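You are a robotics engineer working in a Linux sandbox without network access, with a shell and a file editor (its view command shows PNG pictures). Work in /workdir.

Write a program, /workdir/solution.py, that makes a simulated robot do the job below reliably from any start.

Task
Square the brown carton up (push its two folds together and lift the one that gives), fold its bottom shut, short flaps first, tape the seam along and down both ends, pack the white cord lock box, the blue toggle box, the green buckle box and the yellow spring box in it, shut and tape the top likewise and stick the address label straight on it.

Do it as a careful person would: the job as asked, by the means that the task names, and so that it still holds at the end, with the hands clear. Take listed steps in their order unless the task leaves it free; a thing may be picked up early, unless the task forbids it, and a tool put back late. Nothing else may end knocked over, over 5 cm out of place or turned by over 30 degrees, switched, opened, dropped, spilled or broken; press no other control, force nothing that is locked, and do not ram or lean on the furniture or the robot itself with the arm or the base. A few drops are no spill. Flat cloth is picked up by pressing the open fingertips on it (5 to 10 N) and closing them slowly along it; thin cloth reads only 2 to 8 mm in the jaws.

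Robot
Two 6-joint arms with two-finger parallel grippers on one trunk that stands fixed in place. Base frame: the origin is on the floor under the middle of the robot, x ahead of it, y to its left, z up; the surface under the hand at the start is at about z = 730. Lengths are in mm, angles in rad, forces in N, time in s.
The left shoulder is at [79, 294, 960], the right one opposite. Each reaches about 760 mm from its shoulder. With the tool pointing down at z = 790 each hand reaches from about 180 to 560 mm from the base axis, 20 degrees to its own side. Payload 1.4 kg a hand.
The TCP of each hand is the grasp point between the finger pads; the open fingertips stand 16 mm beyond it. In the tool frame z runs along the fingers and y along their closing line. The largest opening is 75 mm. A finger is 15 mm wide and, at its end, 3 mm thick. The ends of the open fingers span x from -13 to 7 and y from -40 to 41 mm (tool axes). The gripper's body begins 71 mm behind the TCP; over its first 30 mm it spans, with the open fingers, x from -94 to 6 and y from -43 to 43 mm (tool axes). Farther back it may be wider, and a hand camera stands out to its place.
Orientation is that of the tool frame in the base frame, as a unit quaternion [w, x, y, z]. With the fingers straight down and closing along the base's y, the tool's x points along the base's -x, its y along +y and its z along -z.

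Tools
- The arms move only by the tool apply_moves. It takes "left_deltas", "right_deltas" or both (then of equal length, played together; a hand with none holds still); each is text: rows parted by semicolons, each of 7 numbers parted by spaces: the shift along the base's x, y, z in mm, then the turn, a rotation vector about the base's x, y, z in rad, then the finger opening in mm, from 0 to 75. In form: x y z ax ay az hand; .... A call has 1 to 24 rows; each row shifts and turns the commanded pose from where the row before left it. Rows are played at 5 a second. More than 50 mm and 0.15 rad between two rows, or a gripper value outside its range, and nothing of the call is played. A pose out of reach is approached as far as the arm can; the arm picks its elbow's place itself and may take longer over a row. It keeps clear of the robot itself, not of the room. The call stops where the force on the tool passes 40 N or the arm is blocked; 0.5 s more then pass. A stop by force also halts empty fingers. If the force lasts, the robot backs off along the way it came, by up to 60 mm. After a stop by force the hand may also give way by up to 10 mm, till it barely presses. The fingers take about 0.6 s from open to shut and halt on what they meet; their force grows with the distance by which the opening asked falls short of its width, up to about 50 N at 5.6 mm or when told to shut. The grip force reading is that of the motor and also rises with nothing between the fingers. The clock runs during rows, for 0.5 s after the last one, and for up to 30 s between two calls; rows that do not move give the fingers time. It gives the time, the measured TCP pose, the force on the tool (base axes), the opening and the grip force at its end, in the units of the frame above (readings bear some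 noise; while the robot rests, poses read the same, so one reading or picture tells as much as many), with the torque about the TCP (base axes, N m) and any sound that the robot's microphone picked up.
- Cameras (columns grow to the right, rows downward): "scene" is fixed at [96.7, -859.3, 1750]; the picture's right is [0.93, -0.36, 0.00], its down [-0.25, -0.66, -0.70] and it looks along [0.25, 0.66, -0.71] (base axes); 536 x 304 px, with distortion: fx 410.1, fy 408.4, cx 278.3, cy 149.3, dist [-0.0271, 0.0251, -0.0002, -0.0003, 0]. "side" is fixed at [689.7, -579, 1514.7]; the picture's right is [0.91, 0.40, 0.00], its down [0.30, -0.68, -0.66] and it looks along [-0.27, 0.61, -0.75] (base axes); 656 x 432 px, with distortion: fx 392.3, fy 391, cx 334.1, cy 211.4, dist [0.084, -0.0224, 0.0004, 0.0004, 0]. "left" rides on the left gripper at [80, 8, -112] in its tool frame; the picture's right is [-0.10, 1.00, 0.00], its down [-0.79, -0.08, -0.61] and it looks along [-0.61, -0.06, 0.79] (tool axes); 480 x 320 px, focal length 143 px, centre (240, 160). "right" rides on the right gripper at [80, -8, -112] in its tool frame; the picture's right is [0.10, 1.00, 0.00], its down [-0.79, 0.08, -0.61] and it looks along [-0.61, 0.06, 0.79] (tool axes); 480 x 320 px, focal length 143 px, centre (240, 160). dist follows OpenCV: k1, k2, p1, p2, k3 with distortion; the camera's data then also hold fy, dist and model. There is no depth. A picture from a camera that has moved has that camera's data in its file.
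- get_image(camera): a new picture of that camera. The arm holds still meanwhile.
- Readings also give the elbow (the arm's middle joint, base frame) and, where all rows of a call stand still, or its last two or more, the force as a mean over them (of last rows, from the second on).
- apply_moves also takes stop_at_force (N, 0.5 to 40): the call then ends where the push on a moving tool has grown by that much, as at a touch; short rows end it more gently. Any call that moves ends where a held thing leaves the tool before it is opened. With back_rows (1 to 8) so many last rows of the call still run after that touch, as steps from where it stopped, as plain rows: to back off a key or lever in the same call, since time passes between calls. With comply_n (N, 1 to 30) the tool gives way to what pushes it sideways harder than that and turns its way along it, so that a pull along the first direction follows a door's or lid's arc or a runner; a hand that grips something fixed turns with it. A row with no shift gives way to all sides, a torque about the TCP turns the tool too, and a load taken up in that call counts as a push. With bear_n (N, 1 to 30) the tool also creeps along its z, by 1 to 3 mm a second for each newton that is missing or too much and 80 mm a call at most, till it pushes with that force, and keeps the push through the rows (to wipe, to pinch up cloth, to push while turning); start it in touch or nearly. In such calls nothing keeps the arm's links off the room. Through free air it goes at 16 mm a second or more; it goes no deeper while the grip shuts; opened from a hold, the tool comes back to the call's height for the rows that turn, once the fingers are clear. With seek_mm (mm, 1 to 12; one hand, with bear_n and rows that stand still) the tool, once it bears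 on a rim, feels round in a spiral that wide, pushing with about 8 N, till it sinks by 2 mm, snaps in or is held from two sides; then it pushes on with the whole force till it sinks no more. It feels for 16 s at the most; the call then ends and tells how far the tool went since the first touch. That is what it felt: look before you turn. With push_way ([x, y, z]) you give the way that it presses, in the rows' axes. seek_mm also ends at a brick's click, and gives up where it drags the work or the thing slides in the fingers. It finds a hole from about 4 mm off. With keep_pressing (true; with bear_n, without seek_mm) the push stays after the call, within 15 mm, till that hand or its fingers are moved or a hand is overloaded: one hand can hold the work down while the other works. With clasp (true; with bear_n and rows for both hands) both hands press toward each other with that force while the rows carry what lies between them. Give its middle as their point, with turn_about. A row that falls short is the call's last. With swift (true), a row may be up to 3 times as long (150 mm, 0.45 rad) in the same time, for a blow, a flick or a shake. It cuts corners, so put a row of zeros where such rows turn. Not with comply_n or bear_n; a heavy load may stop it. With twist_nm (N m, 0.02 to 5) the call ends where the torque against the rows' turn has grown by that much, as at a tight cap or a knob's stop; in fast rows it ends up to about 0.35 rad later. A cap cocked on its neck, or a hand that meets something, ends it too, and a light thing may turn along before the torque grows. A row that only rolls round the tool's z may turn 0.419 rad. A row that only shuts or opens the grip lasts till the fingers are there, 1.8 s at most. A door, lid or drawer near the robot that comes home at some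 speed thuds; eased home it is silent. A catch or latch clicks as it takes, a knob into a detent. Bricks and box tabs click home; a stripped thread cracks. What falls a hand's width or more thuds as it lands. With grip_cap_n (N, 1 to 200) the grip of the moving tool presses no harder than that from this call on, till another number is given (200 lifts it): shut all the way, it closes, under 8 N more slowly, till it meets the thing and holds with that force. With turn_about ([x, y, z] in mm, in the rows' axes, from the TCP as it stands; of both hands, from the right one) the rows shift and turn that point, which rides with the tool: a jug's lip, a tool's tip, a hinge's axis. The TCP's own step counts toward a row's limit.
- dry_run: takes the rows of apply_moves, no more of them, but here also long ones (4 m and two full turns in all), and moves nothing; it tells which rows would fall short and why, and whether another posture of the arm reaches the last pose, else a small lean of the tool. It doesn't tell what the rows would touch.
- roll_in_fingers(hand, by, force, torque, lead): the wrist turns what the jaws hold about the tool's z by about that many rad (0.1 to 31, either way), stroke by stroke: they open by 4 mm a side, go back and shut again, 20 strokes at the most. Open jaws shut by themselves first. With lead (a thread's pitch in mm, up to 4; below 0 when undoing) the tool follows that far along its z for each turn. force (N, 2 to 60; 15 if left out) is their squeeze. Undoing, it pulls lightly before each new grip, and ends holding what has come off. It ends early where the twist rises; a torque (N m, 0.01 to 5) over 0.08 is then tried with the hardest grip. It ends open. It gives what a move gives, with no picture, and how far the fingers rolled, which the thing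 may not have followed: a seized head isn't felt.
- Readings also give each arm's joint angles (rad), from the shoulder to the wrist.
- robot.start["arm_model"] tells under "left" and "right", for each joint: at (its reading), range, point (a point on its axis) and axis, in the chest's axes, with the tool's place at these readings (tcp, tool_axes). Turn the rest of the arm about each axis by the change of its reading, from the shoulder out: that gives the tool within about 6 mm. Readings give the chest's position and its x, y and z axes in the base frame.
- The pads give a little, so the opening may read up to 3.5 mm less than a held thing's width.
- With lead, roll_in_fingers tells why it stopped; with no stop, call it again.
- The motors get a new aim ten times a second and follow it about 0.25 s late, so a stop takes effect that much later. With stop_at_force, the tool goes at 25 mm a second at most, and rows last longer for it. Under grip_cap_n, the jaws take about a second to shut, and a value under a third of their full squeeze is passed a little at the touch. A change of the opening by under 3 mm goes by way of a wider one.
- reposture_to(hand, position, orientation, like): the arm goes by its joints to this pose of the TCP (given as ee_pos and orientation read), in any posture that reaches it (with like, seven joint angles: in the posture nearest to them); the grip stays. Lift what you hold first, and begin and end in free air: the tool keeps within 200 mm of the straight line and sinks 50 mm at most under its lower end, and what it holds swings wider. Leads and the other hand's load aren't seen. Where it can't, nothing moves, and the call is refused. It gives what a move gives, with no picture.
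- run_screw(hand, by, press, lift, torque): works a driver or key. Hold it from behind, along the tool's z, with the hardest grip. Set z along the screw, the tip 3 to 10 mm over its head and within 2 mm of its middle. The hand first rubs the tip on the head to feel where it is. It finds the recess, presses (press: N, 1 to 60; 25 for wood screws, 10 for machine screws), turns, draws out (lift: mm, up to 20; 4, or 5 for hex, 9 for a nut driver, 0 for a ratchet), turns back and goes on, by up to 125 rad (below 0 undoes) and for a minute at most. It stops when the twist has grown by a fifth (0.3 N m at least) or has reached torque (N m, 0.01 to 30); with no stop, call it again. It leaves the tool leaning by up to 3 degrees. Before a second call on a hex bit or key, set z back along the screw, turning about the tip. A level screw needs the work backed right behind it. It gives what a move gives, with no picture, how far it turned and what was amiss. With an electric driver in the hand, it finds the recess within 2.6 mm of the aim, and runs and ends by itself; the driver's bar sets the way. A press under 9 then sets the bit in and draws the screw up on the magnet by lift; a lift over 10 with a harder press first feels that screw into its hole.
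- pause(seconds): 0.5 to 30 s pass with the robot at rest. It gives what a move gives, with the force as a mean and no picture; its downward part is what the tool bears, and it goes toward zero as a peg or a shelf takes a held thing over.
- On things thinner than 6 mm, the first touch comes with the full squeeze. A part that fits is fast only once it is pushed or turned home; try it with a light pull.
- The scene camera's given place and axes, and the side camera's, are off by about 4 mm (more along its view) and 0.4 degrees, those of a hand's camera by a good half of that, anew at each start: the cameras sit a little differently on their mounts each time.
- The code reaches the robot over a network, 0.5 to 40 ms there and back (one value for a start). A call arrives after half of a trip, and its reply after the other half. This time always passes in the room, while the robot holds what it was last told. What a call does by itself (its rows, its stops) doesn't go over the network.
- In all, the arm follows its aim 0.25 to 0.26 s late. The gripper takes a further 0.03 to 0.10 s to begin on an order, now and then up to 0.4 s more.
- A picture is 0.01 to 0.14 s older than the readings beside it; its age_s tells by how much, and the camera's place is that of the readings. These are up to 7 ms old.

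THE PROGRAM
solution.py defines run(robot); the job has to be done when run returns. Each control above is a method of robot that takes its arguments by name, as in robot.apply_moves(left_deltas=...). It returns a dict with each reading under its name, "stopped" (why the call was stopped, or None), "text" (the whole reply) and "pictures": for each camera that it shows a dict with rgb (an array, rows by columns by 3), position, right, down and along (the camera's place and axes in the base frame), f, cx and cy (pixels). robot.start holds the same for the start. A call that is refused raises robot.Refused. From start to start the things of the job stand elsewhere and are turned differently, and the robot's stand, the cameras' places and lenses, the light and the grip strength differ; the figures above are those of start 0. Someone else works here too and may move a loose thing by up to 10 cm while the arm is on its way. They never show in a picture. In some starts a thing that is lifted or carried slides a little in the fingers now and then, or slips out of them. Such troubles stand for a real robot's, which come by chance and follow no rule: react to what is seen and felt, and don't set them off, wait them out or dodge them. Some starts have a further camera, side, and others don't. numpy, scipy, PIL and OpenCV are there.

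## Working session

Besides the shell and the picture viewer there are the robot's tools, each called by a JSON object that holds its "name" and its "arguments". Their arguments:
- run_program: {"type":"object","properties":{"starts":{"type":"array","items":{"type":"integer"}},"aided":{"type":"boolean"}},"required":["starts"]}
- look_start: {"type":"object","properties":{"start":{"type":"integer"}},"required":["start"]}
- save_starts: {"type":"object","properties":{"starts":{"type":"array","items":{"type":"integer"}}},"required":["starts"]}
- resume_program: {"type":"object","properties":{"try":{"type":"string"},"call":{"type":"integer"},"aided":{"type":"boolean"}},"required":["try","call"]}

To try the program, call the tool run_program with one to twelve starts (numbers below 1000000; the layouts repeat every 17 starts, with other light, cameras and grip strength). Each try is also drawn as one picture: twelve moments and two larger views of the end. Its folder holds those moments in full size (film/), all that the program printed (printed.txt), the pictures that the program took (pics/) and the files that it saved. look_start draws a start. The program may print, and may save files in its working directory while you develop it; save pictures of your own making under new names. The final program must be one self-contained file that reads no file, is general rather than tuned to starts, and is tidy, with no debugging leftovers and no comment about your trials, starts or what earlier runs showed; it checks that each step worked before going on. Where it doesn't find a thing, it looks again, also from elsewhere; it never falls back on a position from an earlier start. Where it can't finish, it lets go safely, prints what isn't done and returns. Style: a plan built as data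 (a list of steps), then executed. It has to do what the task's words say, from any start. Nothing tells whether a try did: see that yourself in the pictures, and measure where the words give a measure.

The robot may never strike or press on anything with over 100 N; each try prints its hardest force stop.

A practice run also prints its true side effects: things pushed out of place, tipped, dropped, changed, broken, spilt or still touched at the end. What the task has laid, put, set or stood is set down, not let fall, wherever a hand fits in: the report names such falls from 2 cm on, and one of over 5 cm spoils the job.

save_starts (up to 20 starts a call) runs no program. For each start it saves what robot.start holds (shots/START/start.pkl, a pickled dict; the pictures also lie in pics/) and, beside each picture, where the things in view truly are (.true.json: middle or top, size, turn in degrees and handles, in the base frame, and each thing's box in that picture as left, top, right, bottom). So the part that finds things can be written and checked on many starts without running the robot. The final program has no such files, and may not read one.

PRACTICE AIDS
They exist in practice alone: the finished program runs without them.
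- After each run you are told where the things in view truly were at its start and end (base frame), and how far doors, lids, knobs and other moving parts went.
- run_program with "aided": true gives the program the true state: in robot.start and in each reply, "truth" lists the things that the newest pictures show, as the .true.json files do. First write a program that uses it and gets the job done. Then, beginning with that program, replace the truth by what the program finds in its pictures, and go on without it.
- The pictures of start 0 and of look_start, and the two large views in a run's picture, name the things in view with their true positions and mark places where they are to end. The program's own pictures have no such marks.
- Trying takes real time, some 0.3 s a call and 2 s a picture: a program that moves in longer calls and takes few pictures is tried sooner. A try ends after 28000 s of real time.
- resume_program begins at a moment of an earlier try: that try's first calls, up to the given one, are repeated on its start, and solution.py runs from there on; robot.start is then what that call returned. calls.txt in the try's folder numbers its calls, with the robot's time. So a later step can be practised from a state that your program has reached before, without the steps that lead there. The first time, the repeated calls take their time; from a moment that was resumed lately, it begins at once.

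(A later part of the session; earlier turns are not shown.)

{"name": "run_program", "arguments": {"starts": [0,1,2,4,5,6,7,9,10,12,13,15], "aided": true}}

```text
start 0: the program ran to its end; ended at 103 s after 53 calls; force stops 0; side effects: none; picture: runs/076_start0/film.png
truly, at the start (base frame, mm): brown carton middle [360.0, -31.0, 732.0], turned -71.0 degrees; white cord lock box middle [332.0, 212.0, 748.0], turned 29.0 degrees; brown carton inside top [322.0, -44.0, 808.0], turned -71.0 degrees; blue toggle box middle [457.0, 361.0, 748.0], turned 37.0 degrees; green buckle box middle [471.0, 257.0, 748.0], turned 160.0 degrees; yellow spring box middle [592.0, 223.0, 748.0], turned 68.0 degrees; address label middle [638.0, -318.0, 805.0], turned -106.0 degrees; brown carton left bottom flap middle [273.0, -24.0, 738.0], turned to 0.0 degrees (shut 90.0, open 0.0); brown carton front bottom flap middle [280.0, -58.0, 732.0], turned to 0.0 degrees (shut 90.0, open 0.0); brown carton left wall middle [348.0, 2.0, 738.0], turned to 2.0 degrees (shut 90.0, open 0.0); brown carton back bottom flap middle [329.0, -200.0, 741.0], turned to 0.0 degrees (shut 90.0, open 0.0); brown carton left top flap middle [424.0, 28.0, 738.0], turned to 0.0 degrees (shut 90.0, open 0.0); brown carton back wall middle [408.0, -173.0, 741.0], turned to 178.0 degrees (shut 90.0, open 0.0); brown carton front top flap middle [439.0, -4.0, 732.0], turned to 0.0 degrees (shut 90.0, open 0.0); brown carton right bottom flap middle [344.0, -232.0, 734.0], turned to -0.0 degrees (shut 90.0, open 0.0); brown carton back top flap middle [488.0, -145.0, 741.0], turned to 0.0 degrees (shut 90.0, open 0.0)
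truly, at the end (base frame, mm): white cord lock box middle [332.0, 212.0, 748.0], turned 29.0 degrees; brown carton inside top [322.0, -44.0, 808.0], turned -71.0 degrees; blue toggle box middle [457.0, 361.0, 748.0], turned 37.0 degrees; green buckle box middle [471.0, 257.0, 748.0], turned 160.0 degrees; yellow spring box middle [592.0, 223.0, 748.0], turned 68.0 degrees; address label middle [638.0, -318.0, 805.0], turned -106.0 degrees; brown carton left top flap middle [424.0, 28.0, 738.0], turned to 0.0 degrees (shut 90.0, open 0.0); brown carton right top flap middle [495.0, -180.0, 734.0], turned to -0.0 degrees (shut 90.0, open 0.0); brown carton back top flap middle [488.0, -145.0, 741.0], turned to 0.0 degrees (shut 90.0, open 0.0); brown carton front top flap middle [439.0, -4.0, 732.0], turned to 0.0 degrees (shut 90.0, open 0.0); brown carton left wall middle [348.0, 2.0, 738.0], turned to 2.0 degrees (shut 90.0, open 0.0); brown carton back wall middle [408.0, -173.0, 741.0], turned to 178.0 degrees (shut 90.0, open 0.0); red tape gun middle [415.0, -349.0, 759.0], turned -5.0 degrees; brown carton left bottom flap middle [273.0, -24.0, 738.0], turned to 0.0 degrees (shut 90.0, open 0.0); brown carton right bottom flap middle [344.0, -232.0, 734.0], turned to -0.0 degrees (shut 90.0, open 0.0); brown carton back bottom flap middle [329.0, -200.0, 741.0], turned to 0.0 degrees (shut 90.0, open 0.0)
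truly, parts that move: brown carton left bottom flap turns from 90 (shut) to 0 (open) degrees: 0 at the start, 0 to 0 on the way, 0 at the end; brown carton front bottom flap turns from 90 (shut) to 0 (open) degrees: 0 at the start, 0 to 0 on the way, 0 at the end; brown carton left wall turns from 90 (shut) to 0 (open) degrees: 2 at the start, 2 to 2 on the way, 2 at the end; brown carton back bottom flap turns from 90 (shut) to 0 (open) degrees: 0 at the start, 0 to 0 on the way, 0 at the end; brown carton left top flap turns from 90 (shut) to 0 (open) degrees: 0 at the start, 0 to 0 on the way, 0 at the end; brown carton back wall turns from 90 (shut) to 0 (open) degrees: 178 at the start, 178 to 178 on the way, 178 at the end; brown carton front top flap turns from 90 (shut) to 0 (open) degrees: 0 at the start, 0 to 0 on the way, 0 at the end; brown carton right bottom flap turns from 90 (shut) to 0 (open) degrees: -0 at the start, -0 to -0 on the way, -0 at the end
t 103.2 [23]

start 1: the program ran to its end; ended at 90 s after 53 calls; force stops 0; side effects: none; picture: runs/076_start1/film.png
truly, at the start (base frame, mm): white cord lock box middle [693.0, 300.0, 748.0], turned -23.0 degrees; brown carton inside top [458.0, 123.0, 808.0], turned -90.0 degrees; blue toggle box middle [652.0, 437.0, 748.0], turned -132.0 degrees; green buckle box middle [469.0, 429.0, 748.0], turned -12.0 degrees; yellow spring box middle [538.0, 504.0, 748.0], turned -176.0 degrees; address label middle [693.0, -257.0, 805.0], turned -90.0 degrees; brown carton back bottom flap middle [414.0, -27.0, 741.0], turned to 0.0 degrees (shut 90.0, open 0.0); brown carton front bottom flap middle [414.0, 123.0, 732.0], turned to 0.0 degrees (shut 90.0, open 0.0);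 brown carton back wall middle [498.0, -27.0, 741.0], turned to 178.0 degrees (shut 90.0, open 0.0); brown carton left bottom flap middle [418.0, 158.0, 738.0], turned to 0.0 degrees (shut 90.0, open 0.0); brown carton left wall middle [498.0, 158.0, 738.0], turned to 2.0 degrees (shut 90.0, open 0.0); brown carton back top flap middle [582.0, -27.0, 741.0], turned to 0.0 degrees (shut 90.0, open 0.0); brown carton left top flap middle [578.0, 158.0, 738.0], turned to 0.0 degrees (shut 90.0, open 0.0); brown carton front top flap middle [582.0, 123.0, 732.0], turned to 0.0 degrees (shut 90.0, open 0.0)
truly, at the end (base frame, mm): white cord lock box middle [693.0, 300.0, 748.0], turned -23.0 degrees; brown carton inside top [458.0, 123.0, 808.0], turned -90.0 degrees; blue toggle box middle [652.0, 437.0, 748.0], turned -132.0 degrees; green buckle box middle [469.0, 429.0, 748.0], turned -12.0 degrees; yellow spring box middle [538.0, 504.0, 748.0], turned -176.0 degrees; address label middle [693.0, -257.0, 805.0], turned -90.0 degrees; brown carton left wall middle [498.0, 158.0, 738.0], turned to 2.0 degrees (shut 90.0, open 0.0); brown carton left bottom flap middle [418.0, 158.0, 738.0], turned to 0.0 degrees (shut 90.0, open 0.0); brown carton left top flap middle [578.0, 158.0, 738.0], turned to 0.0 degrees (shut 90.0, open 0.0); red tape gun middle [526.0, -357.0, 759.0], turned 0.0 degrees; brown carton right bottom flap middle [418.0, -62.0, 734.0], turned to -0.0 degrees (shut 90.0, open 0.0); brown carton front bottom flap middle [414.0, 123.0, 732.0], turned to 0.0 degrees (shut 90.0, open 0.0); brown carton front top flap middle [582.0, 123.0, 732.0], turned to 0.0 degrees (shut 90.0, open 0.0); brown carton right wall middle [498.0, -62.0, 734.0],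 turned to 2.0 degrees (shut 90.0, open 0.0); brown carton back bottom flap middle [414.0, -27.0, 741.0], turned to 0.0 degrees (shut 90.0, open 0.0); brown carton back wall middle [498.0, -27.0, 741.0], turned to 178.0 degrees (shut 90.0, open 0.0)
truly, parts that move: brown carton back bottom flap turns from 90 (shut) to 0 (open) degrees: 0 at the start, 0 to 0 on the way, 0 at the end; brown carton front bottom flap turns from 90 (shut) to 0 (open) degrees: 0 at the start, 0 to 0 on the way, 0 at the end; brown carton back wall turns from 90 (shut) to 0 (open) degrees: 178 at the start, 178 to 178 on the way, 178 at the end; brown carton left bottom flap turns from 90 (shut) to 0 (open) degrees: 0 at the start, 0 to 0 on the way, 0 at the end; brown carton left wall turns from 90 (shut) to 0 (open) degrees: 2 at the start, 2 to 2 on the way, 2 at the end; brown carton back top flap turns from 90 (shut) to 0 (open) degrees: 0 at the start, 0 to 0 on the way, 0 at the end; brown carton left top flap turns from 90 (shut) to 0 (open) degrees: 0 at the start, 0 to 0 on the way, 0 at the end; brown carton front top flap turns from 90 (shut) to 0 (open) degrees: 0 at the start, 0 to 0 on the way, 0 at the end
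t 89.4 [23]

start 2: the program ran to its end; ended at 90 s after 52 calls; force stops 0; side effects: none; picture: runs/076_start2/film.png
truly, at the start (base frame, mm): brown carton middle [323.0, 281.0, 732.0], turned -36.0 degrees; white cord lock box middle [174.0, 461.0, 748.0], turned 48.0 degrees; brown carton inside top [299.0, 249.0, 808.0], turned -36.0 degrees; blue toggle box middle [71.0, 510.0, 748.0], turned 40.0 degrees; green buckle box middle [411.0, 482.0, 748.0], turned -129.0 degrees; yellow spring box middle [277.0, 647.0, 748.0], turned -162.0 degrees; address label middle [710.0, 202.0, 805.0], turned -50.0 degrees; brown carton back bottom flap middle [394.0, 125.0, 741.0], turned to 0.0 degrees (shut 90.0, open 0.0); brown carton right bottom flap middle [425.0, 108.0, 734.0], turned to -0.0 degrees (shut 90.0, open 0.0); brown carton front bottom flap middle [273.0, 214.0, 732.0], turned to 0.0 degrees (shut 90.0, open 0.0); brown carton left bottom flap middle [247.0, 238.0, 738.0], turned to 0.0 degrees (shut 90.0, open 0.0); brown carton back wall middle [444.0, 193.0, 741.0], turned to 178.0 degrees (shut 90.0, open 0.0); brown carton right wall middle [472.0, 172.0, 734.0], turned to 2.0 degrees (shut 90.0, open 0.0); brown carton left top flap middle [342.0, 367.0, 738.0], turned to 0.0 degrees (shut 90.0, open 0.0); brown carton left wall middle [295.0, 302.0, 738.0], turned to 2.0 degrees (shut 90.0, open 0.0); brown carton front top flap middle [372.0, 349.0, 732.0], turned to 0.0 degrees (shut 90.0, open 0.0)
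truly, at the end (base frame, mm): white cord lock box middle [174.0, 461.0, 748.0], turned 48.0 degrees; brown carton inside top [299.0, 249.0, 808.0], turned -36.0 degrees; blue toggle box middle [71.0, 510.0, 748.0], turned 40.0 degrees; green buckle box middle [411.0, 482.0, 748.0], turned -129.0 degrees; yellow spring box middle [277.0, 647.0, 748.0], turned -162.0 degrees; address label middle [710.0, 202.0, 805.0], turned -50.0 degrees; brown carton back top flap middle [493.0, 260.0, 741.0], turned to 0.0 degrees (shut 90.0, open 0.0); brown carton right bottom flap middle [425.0, 108.0, 734.0], turned to -0.0 degrees (shut 90.0, open 0.0); brown carton right wall middle [472.0, 172.0, 734.0], turned to 2.0 degrees (shut 90.0, open 0.0); brown carton back bottom flap middle [394.0, 125.0, 741.0], turned to 0.0 degrees (shut 90.0, open 0.0); brown carton back wall middle [444.0, 193.0, 741.0], turned to 178.0 degrees (shut 90.0, open 0.0); brown carton front top flap middle [372.0, 349.0, 732.0], turned to 0.0 degrees (shut 90.0, open 0.0); brown carton left top flap middle [342.0, 367.0, 738.0], turned to 0.0 degrees (shut 90.0, open 0.0); red tape gun middle [757.0, 26.0, 759.0], turned 48.0 degrees; label feeder middle [730.0, 218.0, 767.0], turned -50.0 degrees; brown carton left wall middle [295.0, 302.0, 738.0], turned to 2.0 degrees (shut 90.0, open 0.0)
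truly, parts that move: brown carton back bottom flap turns from 90 (shut) to 0 (open) degrees: 0 at the start, 0 to 0 on the way, 0 at the end; brown carton right bottom flap turns from 90 (shut) to 0 (open) degrees: -0 at the start, -0 to -0 on the way, -0 at the end; brown carton front bottom flap turns from 90 (shut) to 0 (open) degrees: 0 at the start, 0 to 0 on the way, 0 at the end; brown carton left bottom flap turns from 90 (shut) to 0 (open) degrees: 0 at the start, 0 to 0 on the way, 0 at the end; brown carton back wall turns from 90 (shut) to 0 (open) degrees: 178 at the start, 178 to 178 on the way, 178 at the end; brown carton right wall turns from 90 (shut) to 0 (open) degrees: 2 at the start, 2 to 2 on the way, 2 at the end; brown carton left top flap turns from 90 (shut) to 0 (open) degrees: 0 at the start, 0 to 0 on the way, 0 at the end; brown carton left wall turns from 90 (shut) to 0 (open) degrees: 2 at the start, 2 to 2 on the way, 2 at the end
t 89.7 [23]

start 4: the program ran to its end; ended at 100 s after 54 calls; force stops 0; side effects: none; picture: runs/076_start4/film.png
truly, at the start (base frame, mm): white cord lock box middle [525.0, 378.0, 748.0], turned 149.0 degrees; brown carton inside top [408.0, 23.0, 808.0], turned -90.0 degrees; blue toggle box middle [325.0, 371.0, 748.0], turned -108.0 degrees; green buckle box middle [616.0, 167.0, 748.0], turned -173.0 degrees; yellow spring box middle [493.0, 209.0, 748.0], turned 143.0 degrees; address label middle [643.0, -357.0, 805.0], turned -90.0 degrees; brown carton back bottom flap middle [364.0, -127.0, 741.0], turned to 0.0 degrees (shut 90.0, open 0.0); brown carton left bottom flap middle [368.0, 58.0, 738.0], turned to 0.0 degrees (shut 90.0, open 0.0); brown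 carton front bottom flap middle [364.0, 23.0, 732.0], turned to 0.0 degrees (shut 90.0, open 0.0); brown carton right bottom flap middle [368.0, -162.0, 734.0], turned to -0.0 degrees (shut 90.0, open 0.0); brown carton left wall middle [448.0, 58.0, 738.0], turned to 2.0 degrees (shut 90.0, open 0.0); brown carton back wall middle [448.0, -127.0, 741.0], turned to 178.0 degrees (shut 90.0, open 0.0); brown carton right wall middle [448.0, -162.0, 734.0], turned to 2.0 degrees (shut 90.0, open 0.0); brown carton left top flap middle [528.0, 58.0, 738.0], turned to 0.0 degrees (shut 90.0, open 0.0); brown carton front top flap middle [532.0, 23.0, 732.0], turned to 0.0 degrees (shut 90.0, open 0.0); brown carton back top flap middle [532.0, -127.0, 741.0], turned to 0.0 degrees (shut 90.0, open 0.0)
truly, at the end (base frame, mm): white cord lock box middle [525.0, 378.0, 748.0], turned 149.0 degrees; brown carton inside top [408.0, 23.0, 808.0], turned -90.0 degrees; blue toggle box middle [325.0, 371.0, 748.0], turned -108.0 degrees; green buckle box middle [616.0, 167.0, 748.0], turned -173.0 degrees; yellow spring box middle [493.0, 209.0, 748.0], turned 143.0 degrees; address label middle [643.0, -357.0, 805.0], turned -90.0 degrees; brown carton back top flap middle [532.0, -127.0, 741.0], turned to 0.0 degrees (shut 90.0, open 0.0); brown carton left bottom flap middle [368.0, 58.0, 738.0], turned to 0.0 degrees (shut 90.0, open 0.0); brown carton left wall middle [448.0, 58.0, 738.0], turned to 2.0 degrees (shut 90.0, open 0.0); brown carton back wall middle [448.0, -127.0, 741.0], turned to 178.0 degrees (shut 90.0, open 0.0); brown carton right top flap middle [528.0, -162.0, 734.0], turned to -0.0 degrees (shut 90.0, open 0.0); brown carton front bottom flap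 middle [364.0, 23.0, 732.0], turned to 0.0 degrees (shut 90.0, open 0.0); brown carton right wall middle [448.0, -162.0, 734.0], turned to 2.0 degrees (shut 90.0, open 0.0); brown carton left top flap middle [528.0, 58.0, 738.0], turned to 0.0 degrees (shut 90.0, open 0.0); brown carton back bottom flap middle [364.0, -127.0, 741.0], turned to 0.0 degrees (shut 90.0, open 0.0); brown carton front top flap middle [532.0, 23.0, 732.0], turned to 0.0 degrees (shut 90.0, open 0.0)
truly, parts that move: brown carton back bottom flap turns from 90 (shut) to 0 (open) degrees: 0 at the start, 0 to 0 on the way, 0 at the end; brown carton left bottom flap turns from 90 (shut) to 0 (open) degrees: 0 at the start, 0 to 0 on the way, 0 at the end; brown carton front bottom flap turns from 90 (shut) to 0 (open) degrees: 0 at the start, 0 to 0 on the way, 0 at the end; brown carton right bottom flap turns from 90 (shut) to 0 (open) degrees: -0 at the start, -0 to -0 on the way, -0 at the end; brown carton left wall turns from 90 (shut) to 0 (open) degrees: 2 at the start, 2 to 2 on the way, 2 at the end; brown carton back wall turns from 90 (shut) to 0 (open) degrees: 178 at the start, 178 to 178 on the way, 178 at the end; brown carton right wall turns from 90 (shut) to 0 (open) degrees: 2 at the start, 2 to 2 on the way, 2 at the end; brown carton left top flap turns from 90 (shut) to 0 (open) degrees: 0 at the start, 0 to 0 on the way, 0 at the end
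t 99.7 [23]

start 5: the program ran to its end; ended at 96 s after 54 calls; force stops 0; side effects: none; picture: runs/076_start5/film.png
truly, at the start (base frame, mm): brown carton middle [464.0, -10.0, 732.0], turned -48.0 degrees; white cord lock box middle [430.0, 217.0, 748.0], turned -160.0 degrees; brown carton inside top [435.0, -37.0, 808.0], turned -48.0 degrees; blue toggle box middle [477.0, 323.0, 748.0], turned -153.0 degrees; green buckle box middle [626.0, 172.0, 748.0], turned 34.0 degrees; yellow spring box middle [599.0, 427.0, 748.0], turned 106.0 degrees; address label middle [790.0, -240.0, 805.0], turned -116.0 degrees; brown carton left bottom flap middle [381.0, -38.0, 738.0], turned to 0.0 degrees (shut 90.0, open 0.0); brown carton front bottom flap middle [402.0, -66.0, 732.0], turned to 0.0 degrees (shut 90.0, open 0.0); brown carton left wall middle [441.0, 16.0, 738.0], turned to 2.0 degrees (shut 90.0, open 0.0); brown carton left top flap middle [500.0, 69.0, 738.0], turned to 0.0 degrees (shut 90.0, open 0.0); brown carton back bottom flap middle [502.0, -178.0, 741.0], turned to 0.0 degrees (shut 90.0, open 0.0); brown carton front top flap middle [527.0, 46.0, 732.0], turned to 0.0 degrees (shut 90.0, open 0.0); brown carton right bottom flap middle [528.0, -201.0, 734.0], turned to -0.0 degrees (shut 90.0, open 0.0); brown carton back wall middle [564.0, -122.0, 741.0], turned to 178.0 degrees (shut 90.0, open 0.0); brown carton back top flap middle [627.0, -66.0, 741.0], turned to 0.0 degrees (shut 90.0, open 0.0)
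truly, at the end (base frame, mm): white cord lock box middle [430.0, 217.0, 748.0], turned -160.0 degrees; brown carton inside top [435.0, -37.0, 808.0], turned -48.0 degrees; blue toggle box middle [477.0, 323.0, 748.0], turned -153.0 degrees; green buckle box middle [626.0, 172.0, 748.0], turned 34.0 degrees; yellow spring box middle [599.0, 427.0, 748.0], turned 106.0 degrees; address label middle [790.0, -240.0, 805.0], turned -116.0 degrees; brown carton left wall middle [441.0, 16.0, 738.0], turned to 2.0 degrees (shut 90.0, open 0.0); brown carton front bottom flap middle [402.0, -66.0, 732.0], turned to 0.0 degrees (shut 90.0, open 0.0); brown carton left bottom flap middle [381.0, -38.0, 738.0], turned to 0.0 degrees (shut 90.0, open 0.0); brown carton left top flap middle [500.0, 69.0, 738.0], turned to 0.0 degrees (shut 90.0, open 0.0); brown carton front top flap middle [527.0, 46.0, 732.0], turned to 0.0 degrees (shut 90.0, open 0.0); brown carton back wall middle [564.0, -122.0, 741.0], turned to 178.0 degrees (shut 90.0, open 0.0); brown carton back bottom flap middle [502.0, -178.0, 741.0], turned to 0.0 degrees (shut 90.0, open 0.0); red tape gun middle [528.0, -370.0, 759.0], turned -7.0 degrees; brown carton back top flap middle [627.0, -66.0, 741.0], turned to 0.0 degrees (shut 90.0, open 0.0); brown carton right bottom flap middle [528.0, -201.0, 734.0], turned to -0.0 degrees (shut 90.0, open 0.0)
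truly, parts that move: brown carton left bottom flap turns from 90 (shut) to 0 (open) degrees: 0 at the start, 0 to 0 on the way, 0 at the end; brown carton front bottom flap turns from 90 (shut) to 0 (open) degrees: 0 at the start, 0 to 0 on the way, 0 at the end; brown carton left wall turns from 90 (shut) to 0 (open) degrees: 2 at the start, 2 to 2 on the way, 2 at the end; brown carton left top flap turns from 90 (shut) to 0 (open) degrees: 0 at the start, 0 to 0 on the way, 0 at the end; brown carton back bottom flap turns from 90 (shut) to 0 (open) degrees: 0 at the start, 0 to 0 on the way, 0 at the end; brown carton front top flap turns from 90 (shut) to 0 (open) degrees: 0 at the start, 0 to 0 on the way, 0 at the end; brown carton right bottom flap turns from 90 (shut) to 0 (open) degrees: -0 at the start, -0 to -0 on the way, -0 at the end; brown carton back wall turns from 90 (shut) to 0 (open) degrees: 178 at the start, 178 to 178 on the way, 178 at the end
t 96.1 [23]

start 6: the program ran to its end; ended at 98 s after 53 calls; force stops 0; side effects: none; picture: runs/076_start6/film.png
truly, at the start (base frame, mm): white cord lock box middle [404.0, 257.0, 748.0], turned -112.0 degrees; brown carton inside top [414.0, 37.0, 808.0], turned -116.0 degrees; blue toggle box middle [395.0, 378.0, 748.0], turned -161.0 degrees; green buckle box middle [557.0, 242.0, 748.0], turned 68.0 degrees; yellow spring box middle [675.0, 359.0, 748.0], turned -165.0 degrees; address label middle [622.0, -275.0, 805.0], turned -104.0 degrees; brown carton back bottom flap middle [307.0, -78.0, 741.0], turned to 0.0 degrees (shut 90.0, open 0.0); brown carton right bottom flap middle [295.0, -111.0, 734.0], turned to -0.0 degrees (shut 90.0, open 0.0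); brown carton back wall middle [383.0, -115.0, 741.0], turned to 178.0 degrees (shut 90.0, open 0.0); brown carton right wall middle [367.0, -147.0, 734.0], turned to 2.0 degrees (shut 90.0, open 0.0); brown carton back top flap middle [458.0, -152.0, 741.0], turned to 0.0 degrees (shut 90.0, open 0.0); brown carton right top flap middle [438.0, -182.0, 734.0], turned to -0.0 degrees (shut 90.0, open 0.0); brown carton front bottom flap middle [374.0, 57.0, 732.0], turned to 0.0 degrees (shut 90.0, open 0.0); brown carton left bottom flap middle [393.0, 86.0, 738.0], turned to 0.0 degrees (shut 90.0, open 0.0); brown carton left wall middle [465.0, 51.0, 738.0], turned to 2.0 degrees (shut 90.0, open 0.0); brown carton front top flap middle [524.0, -18.0, 732.0], turned to 0.0 degrees (shut 90.0, open 0.0)
truly, at the end (base frame, mm): brown carton middle [449.0, 19.0, 732.0], turned -116.0 degrees; white cord lock box middle [404.0, 257.0, 748.0], turned -112.0 degrees; brown carton inside top [414.0, 37.0, 808.0], turned -116.0 degrees; blue toggle box middle [395.0, 378.0, 748.0], turned -161.0 degrees; green buckle box middle [557.0, 242.0, 748.0], turned 68.0 degrees; yellow spring box middle [675.0, 359.0, 748.0], turned -165.0 degrees; address label middle [622.0, -275.0, 805.0], turned -104.0 degrees; brown carton left bottom flap middle [393.0, 86.0, 738.0], turned to 0.0 degrees (shut 90.0, open 0.0); brown carton front bottom flap middle [374.0, 57.0, 732.0], turned to 0.0 degrees (shut 90.0, open 0.0); brown carton left wall middle [465.0, 51.0, 738.0], turned to 2.0 degrees (shut 90.0, open 0.0); red tape gun middle [524.0, -484.0, 759.0], turned 2.0 degrees; brown carton left top flap middle [536.0, 15.0, 738.0], turned to 0.0 degrees (shut 90.0, open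 0.0); brown carton front top flap middle [524.0, -18.0, 732.0], turned to 0.0 degrees (shut 90.0, open 0.0); brown carton back bottom flap middle [307.0, -78.0, 741.0], turned to 0.0 degrees (shut 90.0, open 0.0); brown carton right top flap middle [438.0, -182.0, 734.0], turned to -0.0 degrees (shut 90.0, open 0.0); brown carton back wall middle [383.0, -115.0, 741.0], turned to 178.0 degrees (shut 90.0, open 0.0)
truly, parts that move: brown carton back bottom flap turns from 90 (shut) to 0 (open) degrees: 0 at the start, 0 to 0 on the way, 0 at the end; brown carton right bottom flap turns from 90 (shut) to 0 (open) degrees: -0 at the start, -0 to -0 on the way, -0 at the end; brown carton back wall turns from 90 (shut) to 0 (open) degrees: 178 at the start, 178 to 178 on the way, 178 at the end; brown carton right wall turns from 90 (shut) to 0 (open) degrees: 2 at the start, 2 to 2 on the way, 2 at the end; brown carton back top flap turns from 90 (shut) to 0 (open) degrees: 0 at the start, 0 to 0 on the way, 0 at the end; brown carton right top flap turns from 90 (shut) to 0 (open) degrees: -0 at the start, -0 to -0 on the way, -0 at the end; brown carton front bottom flap turns from 90 (shut) to 0 (open) degrees: 0 at the start, 0 to 0 on the way, 0 at the end; brown carton left bottom flap turns from 90 (shut) to 0 (open) degrees: 0 at the start, 0 to 0 on the way, 0 at the end
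t 98.1 [23]

start 7: the program ran to its end; ended at 93 s after 53 calls; force stops 0; side effects: none; picture: runs/076_start7/film.png
truly, at the start (base frame, mm): white cord lock box middle [598.0, 183.0, 748.0], turned 31.0 degrees; brown carton inside top [365.0, 108.0, 808.0], turned -89.0 degrees; blue toggle box middle [323.0, 342.0, 748.0], turned -47.0 degrees; green buckle box middle [601.0, 33.0, 748.0], turned 62.0 degrees; yellow spring box middle [455.0, 328.0, 748.0], turned -171.0 degrees; address label middle [607.0, -334.0, 805.0], turned -54.0 degrees; brown carton back bottom flap middle [324.0, -43.0, 741.0], turned to 0.0 degrees (shut 90.0, open 0.0); brown carton right bottom flap middle [329.0, -78.0, 734.0], turned to -0.0 degrees (shut 90.0, open 0.0); brown carton back wall middle [408.0, -41.0, 741.0], turned to 178.0 degrees (shut 90.0, open 0.0); brown carton right wall middle [409.0, -76.0, 734.0], turned to 2.0 degrees (shut 90.0, open 0.0); brown carton left bottom flap middle [324.0, 142.0, 738.0], turned to 0.0 degrees (shut 90.0, open 0.0); brown carton front bottom flap middle [321.0, 107.0, 732.0], turned to 0.0 degrees (shut 90.0, open 0.0); brown carton left wall middle [404.0, 144.0, 738.0], turned to 2.0 degrees (shut 90.0, open 0.0); brown carton back top flap middle [492.0, -39.0, 741.0], turned to 0.0 degrees (shut 90.0, open 0.0); brown carton right top flap middle [488.0, -74.0, 734.0], turned to -0.0 degrees (shut 90.0, open 0.0); brown carton left top flap middle [483.0, 146.0, 738.0], turned to 0.0 degrees (shut 90.0, open 0.0)
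truly, at the end (base frame, mm): brown carton middle [404.0, 109.0, 732.0], turned -89.0 degrees; white cord lock box middle [598.0, 183.0, 748.0], turned 31.0 degrees; brown carton inside top [365.0, 108.0, 808.0], turned -89.0 degrees; blue toggle box middle [323.0, 342.0, 748.0], turned -47.0 degrees; green buckle box middle [601.0, 33.0, 748.0], turned 62.0 degrees; yellow spring box middle [455.0, 328.0, 748.0], turned -171.0 degrees; address label middle [607.0, -334.0, 805.0], turned -54.0 degrees; brown carton right wall middle [409.0, -76.0, 734.0], turned to 2.0 degrees (shut 90.0, open 0.0); brown carton back wall middle [408.0, -41.0, 741.0], turned to 178.0 degrees (shut 90.0, open 0.0); brown carton right top flap middle [488.0, -74.0, 734.0], turned to -0.0 degrees (shut 90.0, open 0.0); brown carton right bottom flap middle [329.0, -78.0, 734.0], turned to -0.0 degrees (shut 90.0, open 0.0); brown carton back top flap middle [492.0, -39.0, 741.0], turned to 0.0 degrees (shut 90.0, open 0.0); brown carton back bottom flap middle [324.0, -43.0, 741.0], turned to 0.0 degrees (shut 90.0, open 0.0); brown carton left wall middle [404.0, 144.0, 738.0], turned to 2.0 degrees (shut 90.0, open 0.0); brown carton left top flap middle [483.0, 146.0, 738.0], turned to 0.0 degrees (shut 90.0, open 0.0); brown carton left bottom flap middle [324.0, 142.0, 738.0], turned to 0.0 degrees (shut 90.0, open 0.0)
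truly, parts that move: brown carton back bottom flap turns from 90 (shut) to 0 (open) degrees: 0 at the start, 0 to 0 on the way, 0 at the end; brown carton right bottom flap turns from 90 (shut) to 0 (open) degrees: -0 at the start, -0 to -0 on the way, -0 at the end; brown carton back wall turns from 90 (shut) to 0 (open) degrees: 178 at the start, 178 to 178 on the way, 178 at the end; brown carton right wall turns from 90 (shut) to 0 (open) degrees: 2 at the start, 2 to 2 on the way, 2 at the end; brown carton left bottom flap turns from 90 (shut) to 0 (open) degrees: 0 at the start, 0 to 0 on the way, 0 at the end; brown carton front bottom flap turns from 90 (shut) to 0 (open) degrees: 0 at the start, 0 to 0 on the way, 0 at the end; brown carton left wall turns from 90 (shut) to 0 (open) degrees: 2 at the start, 2 to 2 on the way, 2 at the end; brown carton back top flap turns from 90 (shut) to 0 (open) degrees: 0 at the start, 0 to 0 on the way, 0 at the end
t 93.2 [23]

start 9: the program ran to its end; ended at 92 s after 52 calls; force stops 0; side effects: none; picture: runs/076_start9/film.png
truly, at the start (base frame, mm): white cord lock box middle [373.0, 212.0, 748.0], turned -74.0 degrees; brown carton inside top [414.0, 15.0, 808.0], turned -106.0 degrees; blue toggle box middle [292.0, 322.0, 748.0], turned 14.0 degrees; green buckle box middle [547.0, 243.0, 748.0], turned 58.0 degrees; yellow spring box middle [434.0, 345.0, 748.0], turned -71.0 degrees; address label middle [685.0, -301.0, 805.0], turned -91.0 degrees; brown carton back bottom flap middle [329.0, -116.0, 741.0], turned to 0.0 degrees (shut 90.0, open 0.0); brown carton right bottom flap middle [322.0, -151.0, 734.0], turned to -0.0 degrees (shut 90.0, open 0.0); brown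 carton back wall middle [409.0, -140.0, 741.0], turned to 178.0 degrees (shut 90.0, open 0.0); brown carton front bottom flap middle [371.0, 27.0, 732.0], turned to 0.0 degrees (shut 90.0, open 0.0); brown carton right wall middle [399.0, -174.0, 734.0], turned to 2.0 degrees (shut 90.0, open 0.0); brown carton left bottom flap middle [385.0, 60.0, 738.0], turned to 0.0 degrees (shut 90.0, open 0.0); brown carton left wall middle [461.0, 37.0, 738.0], turned to 2.0 degrees (shut 90.0, open 0.0); brown carton back top flap middle [489.0, -164.0, 741.0], turned to 0.0 degrees (shut 90.0, open 0.0); brown carton right top flap middle [476.0, -197.0, 734.0], turned to -0.0 degrees (shut 90.0, open 0.0); brown carton front top flap middle [532.0, -20.0, 732.0], turned to 0.0 degrees (shut 90.0, open 0.0)
truly, at the end (base frame, mm): white cord lock box middle [373.0, 212.0, 748.0], turned -74.0 degrees; brown carton inside top [414.0, 15.0, 808.0], turned -106.0 degrees; blue toggle box middle [292.0, 322.0, 748.0], turned 14.0 degrees; green buckle box middle [547.0, 243.0, 748.0], turned 58.0 degrees; yellow spring box middle [434.0, 345.0, 748.0], turned -71.0 degrees; address label middle [685.0, -301.0, 805.0], turned -91.0 degrees; red tape gun middle [440.0, -411.0, 759.0], turned -19.0 degrees; brown carton left bottom flap middle [385.0, 60.0, 738.0], turned to 0.0 degrees (shut 90.0, open 0.0); brown carton front bottom flap middle [371.0, 27.0, 732.0], turned to 0.0 degrees (shut 90.0, open 0.0); brown carton left wall middle [461.0, 37.0, 738.0], turned to 2.0 degrees (shut 90.0, open 0.0); brown carton right wall middle [399.0, -174.0, 734.0], turned to 2.0 degrees (shut 90.0, open 0.0); brown carton left top flap middle [538.0, 15.0, 738.0], turned to 0.0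 degrees (shut 90.0, open 0.0); brown carton right bottom flap middle [322.0, -151.0, 734.0], turned to -0.0 degrees (shut 90.0, open 0.0); brown carton right top flap middle [476.0, -197.0, 734.0], turned to -0.0 degrees (shut 90.0, open 0.0); brown carton back bottom flap middle [329.0, -116.0, 741.0], turned to 0.0 degrees (shut 90.0, open 0.0); brown carton front top flap middle [532.0, -20.0, 732.0], turned to 0.0 degrees (shut 90.0, open 0.0)
truly, parts that move: brown carton back bottom flap turns from 90 (shut) to 0 (open) degrees: 0 at the start, 0 to 0 on the way, 0 at the end; brown carton right bottom flap turns from 90 (shut) to 0 (open) degrees: -0 at the start, -0 to -0 on the way, -0 at the end; brown carton back wall turns from 90 (shut) to 0 (open) degrees: 178 at the start, 178 to 178 on the way, 178 at the end; brown carton front bottom flap turns from 90 (shut) to 0 (open) degrees: 0 at the start, 0 to 0 on the way, 0 at the end; brown carton right wall turns from 90 (shut) to 0 (open) degrees: 2 at the start, 2 to 2 on the way, 2 at the end; brown carton left bottom flap turns from 90 (shut) to 0 (open) degrees: 0 at the start, 0 to 0 on the way, 0 at the end; brown carton left wall turns from 90 (shut) to 0 (open) degrees: 2 at the start, 2 to 2 on the way, 2 at the end; brown carton back top flap turns from 90 (shut) to 0 (open) degrees: 0 at the start, 0 to 0 on the way, 0 at the end
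t 91.9 [23]

start 10: the program ran to its end; ended at 84 s after 51 calls; force stops 0; side effects: none; picture: runs/076_start10/film.png
truly, at the start (base frame, mm): white cord lock box middle [570.0, 158.0, 748.0], turned 14.0 degrees; brown carton inside top [472.0, -46.0, 808.0], turned -96.0 degrees; blue toggle box middle [483.0, 324.0, 748.0], turned -38.0 degrees; green buckle box middle [713.0, 143.0, 748.0], turned 82.0 degrees; yellow spring box middle [691.0, 337.0, 748.0], turned 1.0 degrees; address label middle [680.0, -236.0, 805.0], turned -107.0 degrees; brown carton back bottom flap middle [411.0, -190.0, 741.0], turned to 0.0 degrees (shut 90.0, open 0.0); brown carton front bottom flap middle [428.0, -41.0, 732.0], turned to 0.0 degrees (shut 90.0, open 0.0); brown carton left bottom flap middle [436.0, -7.0, 738.0], turned to 0.0 degrees (shut 90.0, open 0.0); brown carton back wall middle [495.0, -199.0, 741.0], turned to 178.0 degrees (shut 90.0, open 0.0); brown carton right wall middle [491.0, -235.0, 734.0], turned to 2.0 degrees (shut 90.0, open 0.0); brown carton left wall middle [515.0, -16.0, 738.0], turned to 2.0 degrees (shut 90.0, open 0.0); brown carton back top flap middle [578.0, -209.0, 741.0], turned to 0.0 degrees (shut 90.0, open 0.0); brown carton right top flap middle [570.0, -243.0, 734.0], turned to -0.0 degrees (shut 90.0, open 0.0); brown carton front top flap middle [595.0, -60.0, 732.0], turned to 0.0 degrees (shut 90.0, open 0.0); brown carton left top flap middle [595.0, -24.0, 738.0], turned to 0.0 degrees (shut 90.0, open 0.0)
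truly, at the end (base frame, mm): white cord lock box middle [570.0, 158.0, 748.0], turned 14.0 degrees; brown carton inside top [472.0, -46.0, 808.0], turned -96.0 degrees; blue toggle box middle [483.0, 324.0, 748.0], turned -38.0 degrees; green buckle box middle [713.0, 143.0, 748.0], turned 82.0 degrees; yellow spring box middle [691.0, 337.0, 748.0], turned 1.0 degrees; address label middle [680.0, -236.0, 805.0], turned -107.0 degrees; brown carton back wall middle [495.0, -199.0, 741.0], turned to 178.0 degrees (shut 90.0, open 0.0); brown carton right wall middle [491.0, -235.0, 734.0], turned to 2.0 degrees (shut 90.0, open 0.0); brown carton back top flap middle [578.0, -209.0, 741.0], turned to 0.0 degrees (shut 90.0, open 0.0); brown carton right top flap middle [570.0, -243.0, 734.0], turned to -0.0 degrees (shut 90.0, open 0.0); brown carton left wall middle [515.0, -16.0, 738.0], turned to 2.0 degrees (shut 90.0, open 0.0); brown carton left bottom flap middle [436.0, -7.0, 738.0], turned to 0.0 degrees (shut 90.0, open 0.0); brown carton back bottom flap middle [411.0, -190.0, 741.0], turned to 0.0 degrees (shut 90.0, open 0.0); brown carton left top flap middle [595.0, -24.0, 738.0], turned to 0.0 degrees (shut 90.0, open 0.0); brown carton front bottom flap middle [428.0, -41.0, 732.0], turned to 0.0 degrees (shut 90.0, open 0.0); label feeder middle [705.0, -244.0, 767.0], turned -107.0 degrees
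truly, parts that move: brown carton back bottom flap turns from 90 (shut) to 0 (open) degrees: 0 at the start, 0 to 0 on the way, 0 at the end; brown carton front bottom flap turns from 90 (shut) to 0 (open) degrees: 0 at the start, 0 to 0 on the way, 0 at the end; brown carton left bottom flap turns from 90 (shut) to 0 (open) degrees: 0 at the start, 0 to 0 on the way, 0 at the end; brown carton back wall turns from 90 (shut) to 0 (open) degrees: 178 at the start, 178 to 178 on the way, 178 at the end; brown carton right wall turns from 90 (shut) to 0 (open) degrees: 2 at the start, 2 to 2 on the way, 2 at the end; brown carton left wall turns from 90 (shut) to 0 (open) degrees: 2 at the start, 2 to 2 on the way, 2 at the end; brown carton back top flap turns from 90 (shut) to 0 (open) degrees: 0 at the start, 0 to 0 on the way, 0 at the end; brown carton right top flap turns from 90 (shut) to 0 (open) degrees: -0 at the start, -0 to -0 on the way, -0 at the end
t 83.9 [23]

start 12: the program ran to its end; ended at 100 s after 54 calls; force stops 0; side effects: none; picture: runs/076_start12/film.png
truly, at the start (base frame, mm): brown carton middle [313.0, 15.0, 732.0], turned -78.0 degrees; white cord lock box middle [428.0, 255.0, 748.0], turned 20.0 degrees; brown carton inside top [274.0, 6.0, 808.0], turned -78.0 degrees; blue toggle box middle [240.0, 374.0, 748.0], turned -153.0 degrees; green buckle box middle [542.0, 69.0, 748.0], turned -104.0 degrees; yellow spring box middle [406.0, 441.0, 748.0], turned -133.0 degrees; address label middle [543.0, -307.0, 805.0], turned -90.0 degrees; brown carton front bottom flap middle [231.0, -3.0, 732.0], turned to 0.0 degrees (shut 90.0, open 0.0); brown carton left bottom flap middle [227.0, 33.0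, 738.0], turned to 0.0 degrees (shut 90.0, open 0.0); brown carton left wall middle [305.0, 49.0, 738.0], turned to 2.0 degrees (shut 90.0, open 0.0); brown carton back bottom flap middle [261.0, -149.0, 741.0], turned to 0.0 degrees (shut 90.0, open 0.0); brown carton back wall middle [343.0, -132.0, 741.0], turned to 178.0 degrees (shut 90.0, open 0.0); brown carton left top flap middle [384.0, 65.0, 738.0], turned to 0.0 degrees (shut 90.0, open 0.0); brown carton front top flap middle [395.0, 32.0, 732.0], turned to 0.0 degrees (shut 90.0, open 0.0); brown carton right bottom flap middle [272.0, -183.0, 734.0], turned to -0.0 degrees (shut 90.0, open 0.0); brown carton right wall middle [351.0, -167.0, 734.0], turned to 2.0 degrees (shut 90.0, open 0.0)
truly, at the end (base frame, mm): brown carton middle [313.0, 15.0, 732.0], turned -78.0 degrees; white cord lock box middle [428.0, 255.0, 748.0], turned 20.0 degrees; brown carton inside top [274.0, 6.0, 808.0], turned -78.0 degrees; blue toggle box middle [240.0, 374.0, 748.0], turned -153.0 degrees; green buckle box middle [542.0, 69.0, 748.0], turned -104.0 degrees; yellow spring box middle [406.0, 441.0, 748.0], turned -133.0 degrees; address label middle [543.0, -307.0, 805.0], turned -90.0 degrees; red tape gun middle [377.0, -407.0, 759.0], turned 0.0 degrees; brown carton right wall middle [351.0, -167.0, 734.0], turned to 2.0 degrees (shut 90.0, open 0.0); brown carton right top flap middle [429.0, -150.0, 734.0], turned to -0.0 degrees (shut 90.0, open 0.0); brown carton left top flap middle [384.0, 65.0, 738.0], turned to 0.0 degrees (shut 90.0, open 0.0); label feeder middle [569.0, -307.0, 767.0], turned -90.0 degrees; brown carton back wall middle [343.0, -132.0, 741.0], turned to 178.0 degrees (shut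 90.0, open 0.0); brown carton back top flap middle [425.0, -115.0, 741.0], turned to 0.0 degrees (shut 90.0, open 0.0); brown carton right bottom flap middle [272.0, -183.0, 734.0], turned to -0.0 degrees (shut 90.0, open 0.0); brown carton front top flap middle [395.0, 32.0, 732.0], turned to 0.0 degrees (shut 90.0, open 0.0)
truly, parts that move: brown carton front bottom flap turns from 90 (shut) to 0 (open) degrees: 0 at the start, 0 to 0 on the way, 0 at the end; brown carton left bottom flap turns from 90 (shut) to 0 (open) degrees: 0 at the start, 0 to 0 on the way, 0 at the end; brown carton left wall turns from 90 (shut) to 0 (open) degrees: 2 at the start, 2 to 2 on the way, 2 at the end; brown carton back bottom flap turns from 90 (shut) to 0 (open) degrees: 0 at the start, 0 to 0 on the way, 0 at the end; brown carton back wall turns from 90 (shut) to 0 (open) degrees: 178 at the start, 178 to 178 on the way, 178 at the end; brown carton left top flap turns from 90 (shut) to 0 (open) degrees: 0 at the start, 0 to 0 on the way, 0 at the end; brown carton front top flap turns from 90 (shut) to 0 (open) degrees: 0 at the start, 0 to 0 on the way, 0 at the end; brown carton right bottom flap turns from 90 (shut) to 0 (open) degrees: -0 at the start, -0 to -0 on the way, -0 at the end
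t 99.7 [23]

start 13: the program ran to its end; ended at 86 s after 50 calls; force stops 0; side effects: none; picture: runs/076_start13/film.png
truly, at the start (base frame, mm): white cord lock box middle [285.0, 203.0, 748.0], turned 167.0 degrees; brown carton inside top [321.0, -12.0, 808.0], turned -108.0 degrees; blue toggle box middle [428.0, 277.0, 748.0], turned -100.0 degrees; green buckle box middle [444.0, 391.0, 748.0], turned 150.0 degrees; yellow spring box middle [243.0, 337.0, 748.0], turned -137.0 degrees; address label middle [617.0, -326.0, 805.0], turned -111.0 degrees; brown carton front bottom flap middle [279.0, 1.0, 732.0], turned to 0.0 degrees (shut 90.0, open 0.0); brown carton back bottom flap middle [233.0, -142.0, 741.0], turned to 0.0 degrees (shut 90.0, open 0.0); brown carton left bottom flap middle [293.0, 33.0, 738.0], turned to 0.0 degrees (shut 90.0, open 0.0); brown carton back wall middle [313.0, -167.0, 741.0], turned to 178.0 degrees (shut 90.0, open 0.0); brown carton left wall middle [370.0, 9.0, 738.0], turned to 2.0 degrees (shut 90.0, open 0.0); brown carton right bottom flap middle [226.0, -176.0, 734.0], turned to -0.0 degrees (shut 90.0, open 0.0); brown carton right wall middle [302.0, -201.0, 734.0], turned to 2.0 degrees (shut 90.0, open 0.0); brown carton front top flap middle [439.0, -50.0, 732.0], turned to 0.0 degrees (shut 90.0, open 0.0); brown carton back top flap middle [393.0, -193.0, 741.0], turned to 0.0 degrees (shut 90.0, open 0.0); brown carton left top flap middle [446.0, -15.0, 738.0], turned to 0.0 degrees (shut 90.0, open 0.0)
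truly, at the end (base frame, mm): white cord lock box middle [285.0, 203.0, 748.0], turned 167.0 degrees; brown carton inside top [321.0, -12.0, 808.0], turned -108.0 degrees; blue toggle box middle [428.0, 277.0, 748.0], turned -100.0 degrees; green buckle box middle [444.0, 391.0, 748.0], turned 150.0 degrees; yellow spring box middle [243.0, 337.0, 748.0], turned -137.0 degrees; address label middle [617.0, -326.0, 805.0], turned -111.0 degrees; brown carton back top flap middle [393.0, -193.0, 741.0], turned to 0.0 degrees (shut 90.0, open 0.0); brown carton back wall middle [313.0, -167.0, 741.0], turned to 178.0 degrees (shut 90.0, open 0.0); brown carton right top flap middle [379.0, -225.0, 734.0], turned to -0.0 degrees (shut 90.0, open 0.0); brown carton right wall middle [302.0, -201.0, 734.0], turned to 2.0 degrees (shut 90.0, open 0.0); brown carton left bottom flap middle [293.0, 33.0, 738.0], turned to 0.0 degrees (shut 90.0, open 0.0); brown carton back bottom flap middle [233.0, -142.0, 741.0], turned to 0.0 degrees (shut 90.0, open 0.0); brown carton front bottom flap middle [279.0, 1.0, 732.0], turned to 0.0 degrees (shut 90.0, open 0.0); brown carton front top flap middle [439.0, -50.0, 732.0], turned to 0.0 degrees (shut 90.0, open 0.0); brown carton left wall middle [370.0, 9.0, 738.0], turned to 2.0 degrees (shut 90.0, open 0.0); brown carton right bottom flap middle [226.0, -176.0, 734.0], turned to -0.0 degrees (shut 90.0, open 0.0)
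truly, parts that move: brown carton front bottom flap turns from 90 (shut) to 0 (open) degrees: 0 at the start, 0 to 0 on the way, 0 at the end; brown carton back bottom flap turns from 90 (shut) to 0 (open) degrees: 0 at the start, 0 to 0 on the way, 0 at the end; brown carton left bottom flap turns from 90 (shut) to 0 (open) degrees: 0 at the start, 0 to 0 on the way, 0 at the end; brown carton back wall turns from 90 (shut) to 0 (open) degrees: 178 at the start, 178 to 178 on the way, 178 at the end; brown carton left wall turns from 90 (shut) to 0 (open) degrees: 2 at the start, 2 to 2 on the way, 2 at the end; brown carton right bottom flap turns from 90 (shut) to 0 (open) degrees: -0 at the start, -0 to -0 on the way, -0 at the end; brown carton right wall turns from 90 (shut) to 0 (open) degrees: 2 at the start, 2 to 2 on the way, 2 at the end; brown carton front top flap turns from 90 (shut) to 0 (open) degrees: 0 at the start, 0 to 0 on the way, 0 at the end
t 85.6 [23]

start 15: the program ran to its end; ended at 89 s after 52 calls; force stops 0; side effects: none; picture: runs/076_start15/film.png
truly, at the start (base frame, mm): white cord lock box middle [453.0, 36.0, 748.0], turned 8.0 degrees; brown carton inside top [299.0, -123.0, 808.0], turned -136.0 degrees; blue toggle box middle [534.0, 186.0, 748.0], turned 44.0 degrees; green buckle box middle [572.0, -15.0, 748.0], turned 141.0 degrees; yellow spring box middle [644.0, 65.0, 748.0], turned -93.0 degrees; address label middle [303.0, -485.0, 805.0], turned -148.0 degrees; brown carton left bottom flap middle [297.0, -70.0, 738.0], turned to 0.0 degrees (shut 90.0, open 0.0); brown carton back top flap middle [276.0, -316.0, 741.0], turned to 0.0 degrees (shut 90.0, open 0.0); brown carton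 back wall middle [219.0, -256.0, 741.0], turned to 178.0 degrees (shut 90.0, open 0.0); brown carton front top flap middle [385.0, -213.0, 732.0], turned to 0.0 degrees (shut 90.0, open 0.0); brown carton front bottom flap middle [269.0, -92.0, 732.0], turned to 0.0 degrees (shut 90.0, open 0.0); brown carton left top flap middle [407.0, -186.0, 738.0], turned to 0.0 degrees (shut 90.0, open 0.0); brown carton left wall middle [352.0, -128.0, 738.0], turned to 2.0 degrees (shut 90.0, open 0.0); brown carton back bottom flap middle [161.0, -195.0, 741.0], turned to 0.0 degrees (shut 90.0, open 0.0); label feeder middle [317.0, -507.0, 767.0], turned -148.0 degrees; carton leaflet middle [626.0, -296.0, 863.0], turned -130.0 degrees
truly, at the end (base frame, mm): white cord lock box middle [453.0, 36.0, 748.0], turned 8.0 degrees; brown carton inside top [299.0, -123.0, 808.0], turned -136.0 degrees; blue toggle box middle [534.0, 186.0, 748.0], turned 44.0 degrees; green buckle box middle [572.0, -15.0, 748.0], turned 141.0 degrees; yellow spring box middle [644.0, 65.0, 748.0], turned -93.0 degrees; address label middle [303.0, -485.0, 805.0], turned -148.0 degrees; brown carton front bottom flap middle [269.0, -92.0, 732.0], turned to 0.0 degrees (shut 90.0, open 0.0); brown carton left bottom flap middle [297.0, -70.0, 738.0], turned to 0.0 degrees (shut 90.0, open 0.0); brown carton left wall middle [352.0, -128.0, 738.0], turned to 2.0 degrees (shut 90.0, open 0.0); brown carton back bottom flap middle [161.0, -195.0, 741.0], turned to 0.0 degrees (shut 90.0, open 0.0); brown carton back wall middle [219.0, -256.0, 741.0], turned to 178.0 degrees (shut 90.0, open 0.0); brown carton front top flap middle [385.0, -213.0, 732.0], turned to 0.0 degrees (shut 90.0,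 open 0.0); brown carton left top flap middle [407.0, -186.0, 738.0], turned to 0.0 degrees (shut 90.0, open 0.0); brown carton back top flap middle [276.0, -316.0, 741.0], turned to 0.0 degrees (shut 90.0, open 0.0); carton leaflet middle [626.0, -296.0, 863.0], turned -130.0 degrees; label feeder middle [317.0, -507.0, 767.0], turned -148.0 degrees
truly, parts that move: brown carton left bottom flap turns from 90 (shut) to 0 (open) degrees: 0 at the start, 0 to 0 on the way, 0 at the end; brown carton back top flap turns from 90 (shut) to 0 (open) degrees: 0 at the start, 0 to 0 on the way, 0 at the end; brown carton back wall turns from 90 (shut) to 0 (open) degrees: 178 at the start, 178 to 178 on the way, 178 at the end; brown carton front top flap turns from 90 (shut) to 0 (open) degrees: 0 at the start, 0 to 0 on the way, 0 at the end; brown carton front bottom flap turns from 90 (shut) to 0 (open) degrees: 0 at the start, 0 to 0 on the way, 0 at the end; brown carton left top flap turns from 90 (shut) to 0 (open) degrees: 0 at the start, 0 to 0 on the way, 0 at the end; brown carton left wall turns from 90 (shut) to 0 (open) degrees: 2 at the start, 2 to 2 on the way, 2 at the end; brown carton back bottom flap turns from 90 (shut) to 0 (open) degrees: 0 at the start, 0 to 0 on the way, 0 at the end
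t 88.5 [23]
```

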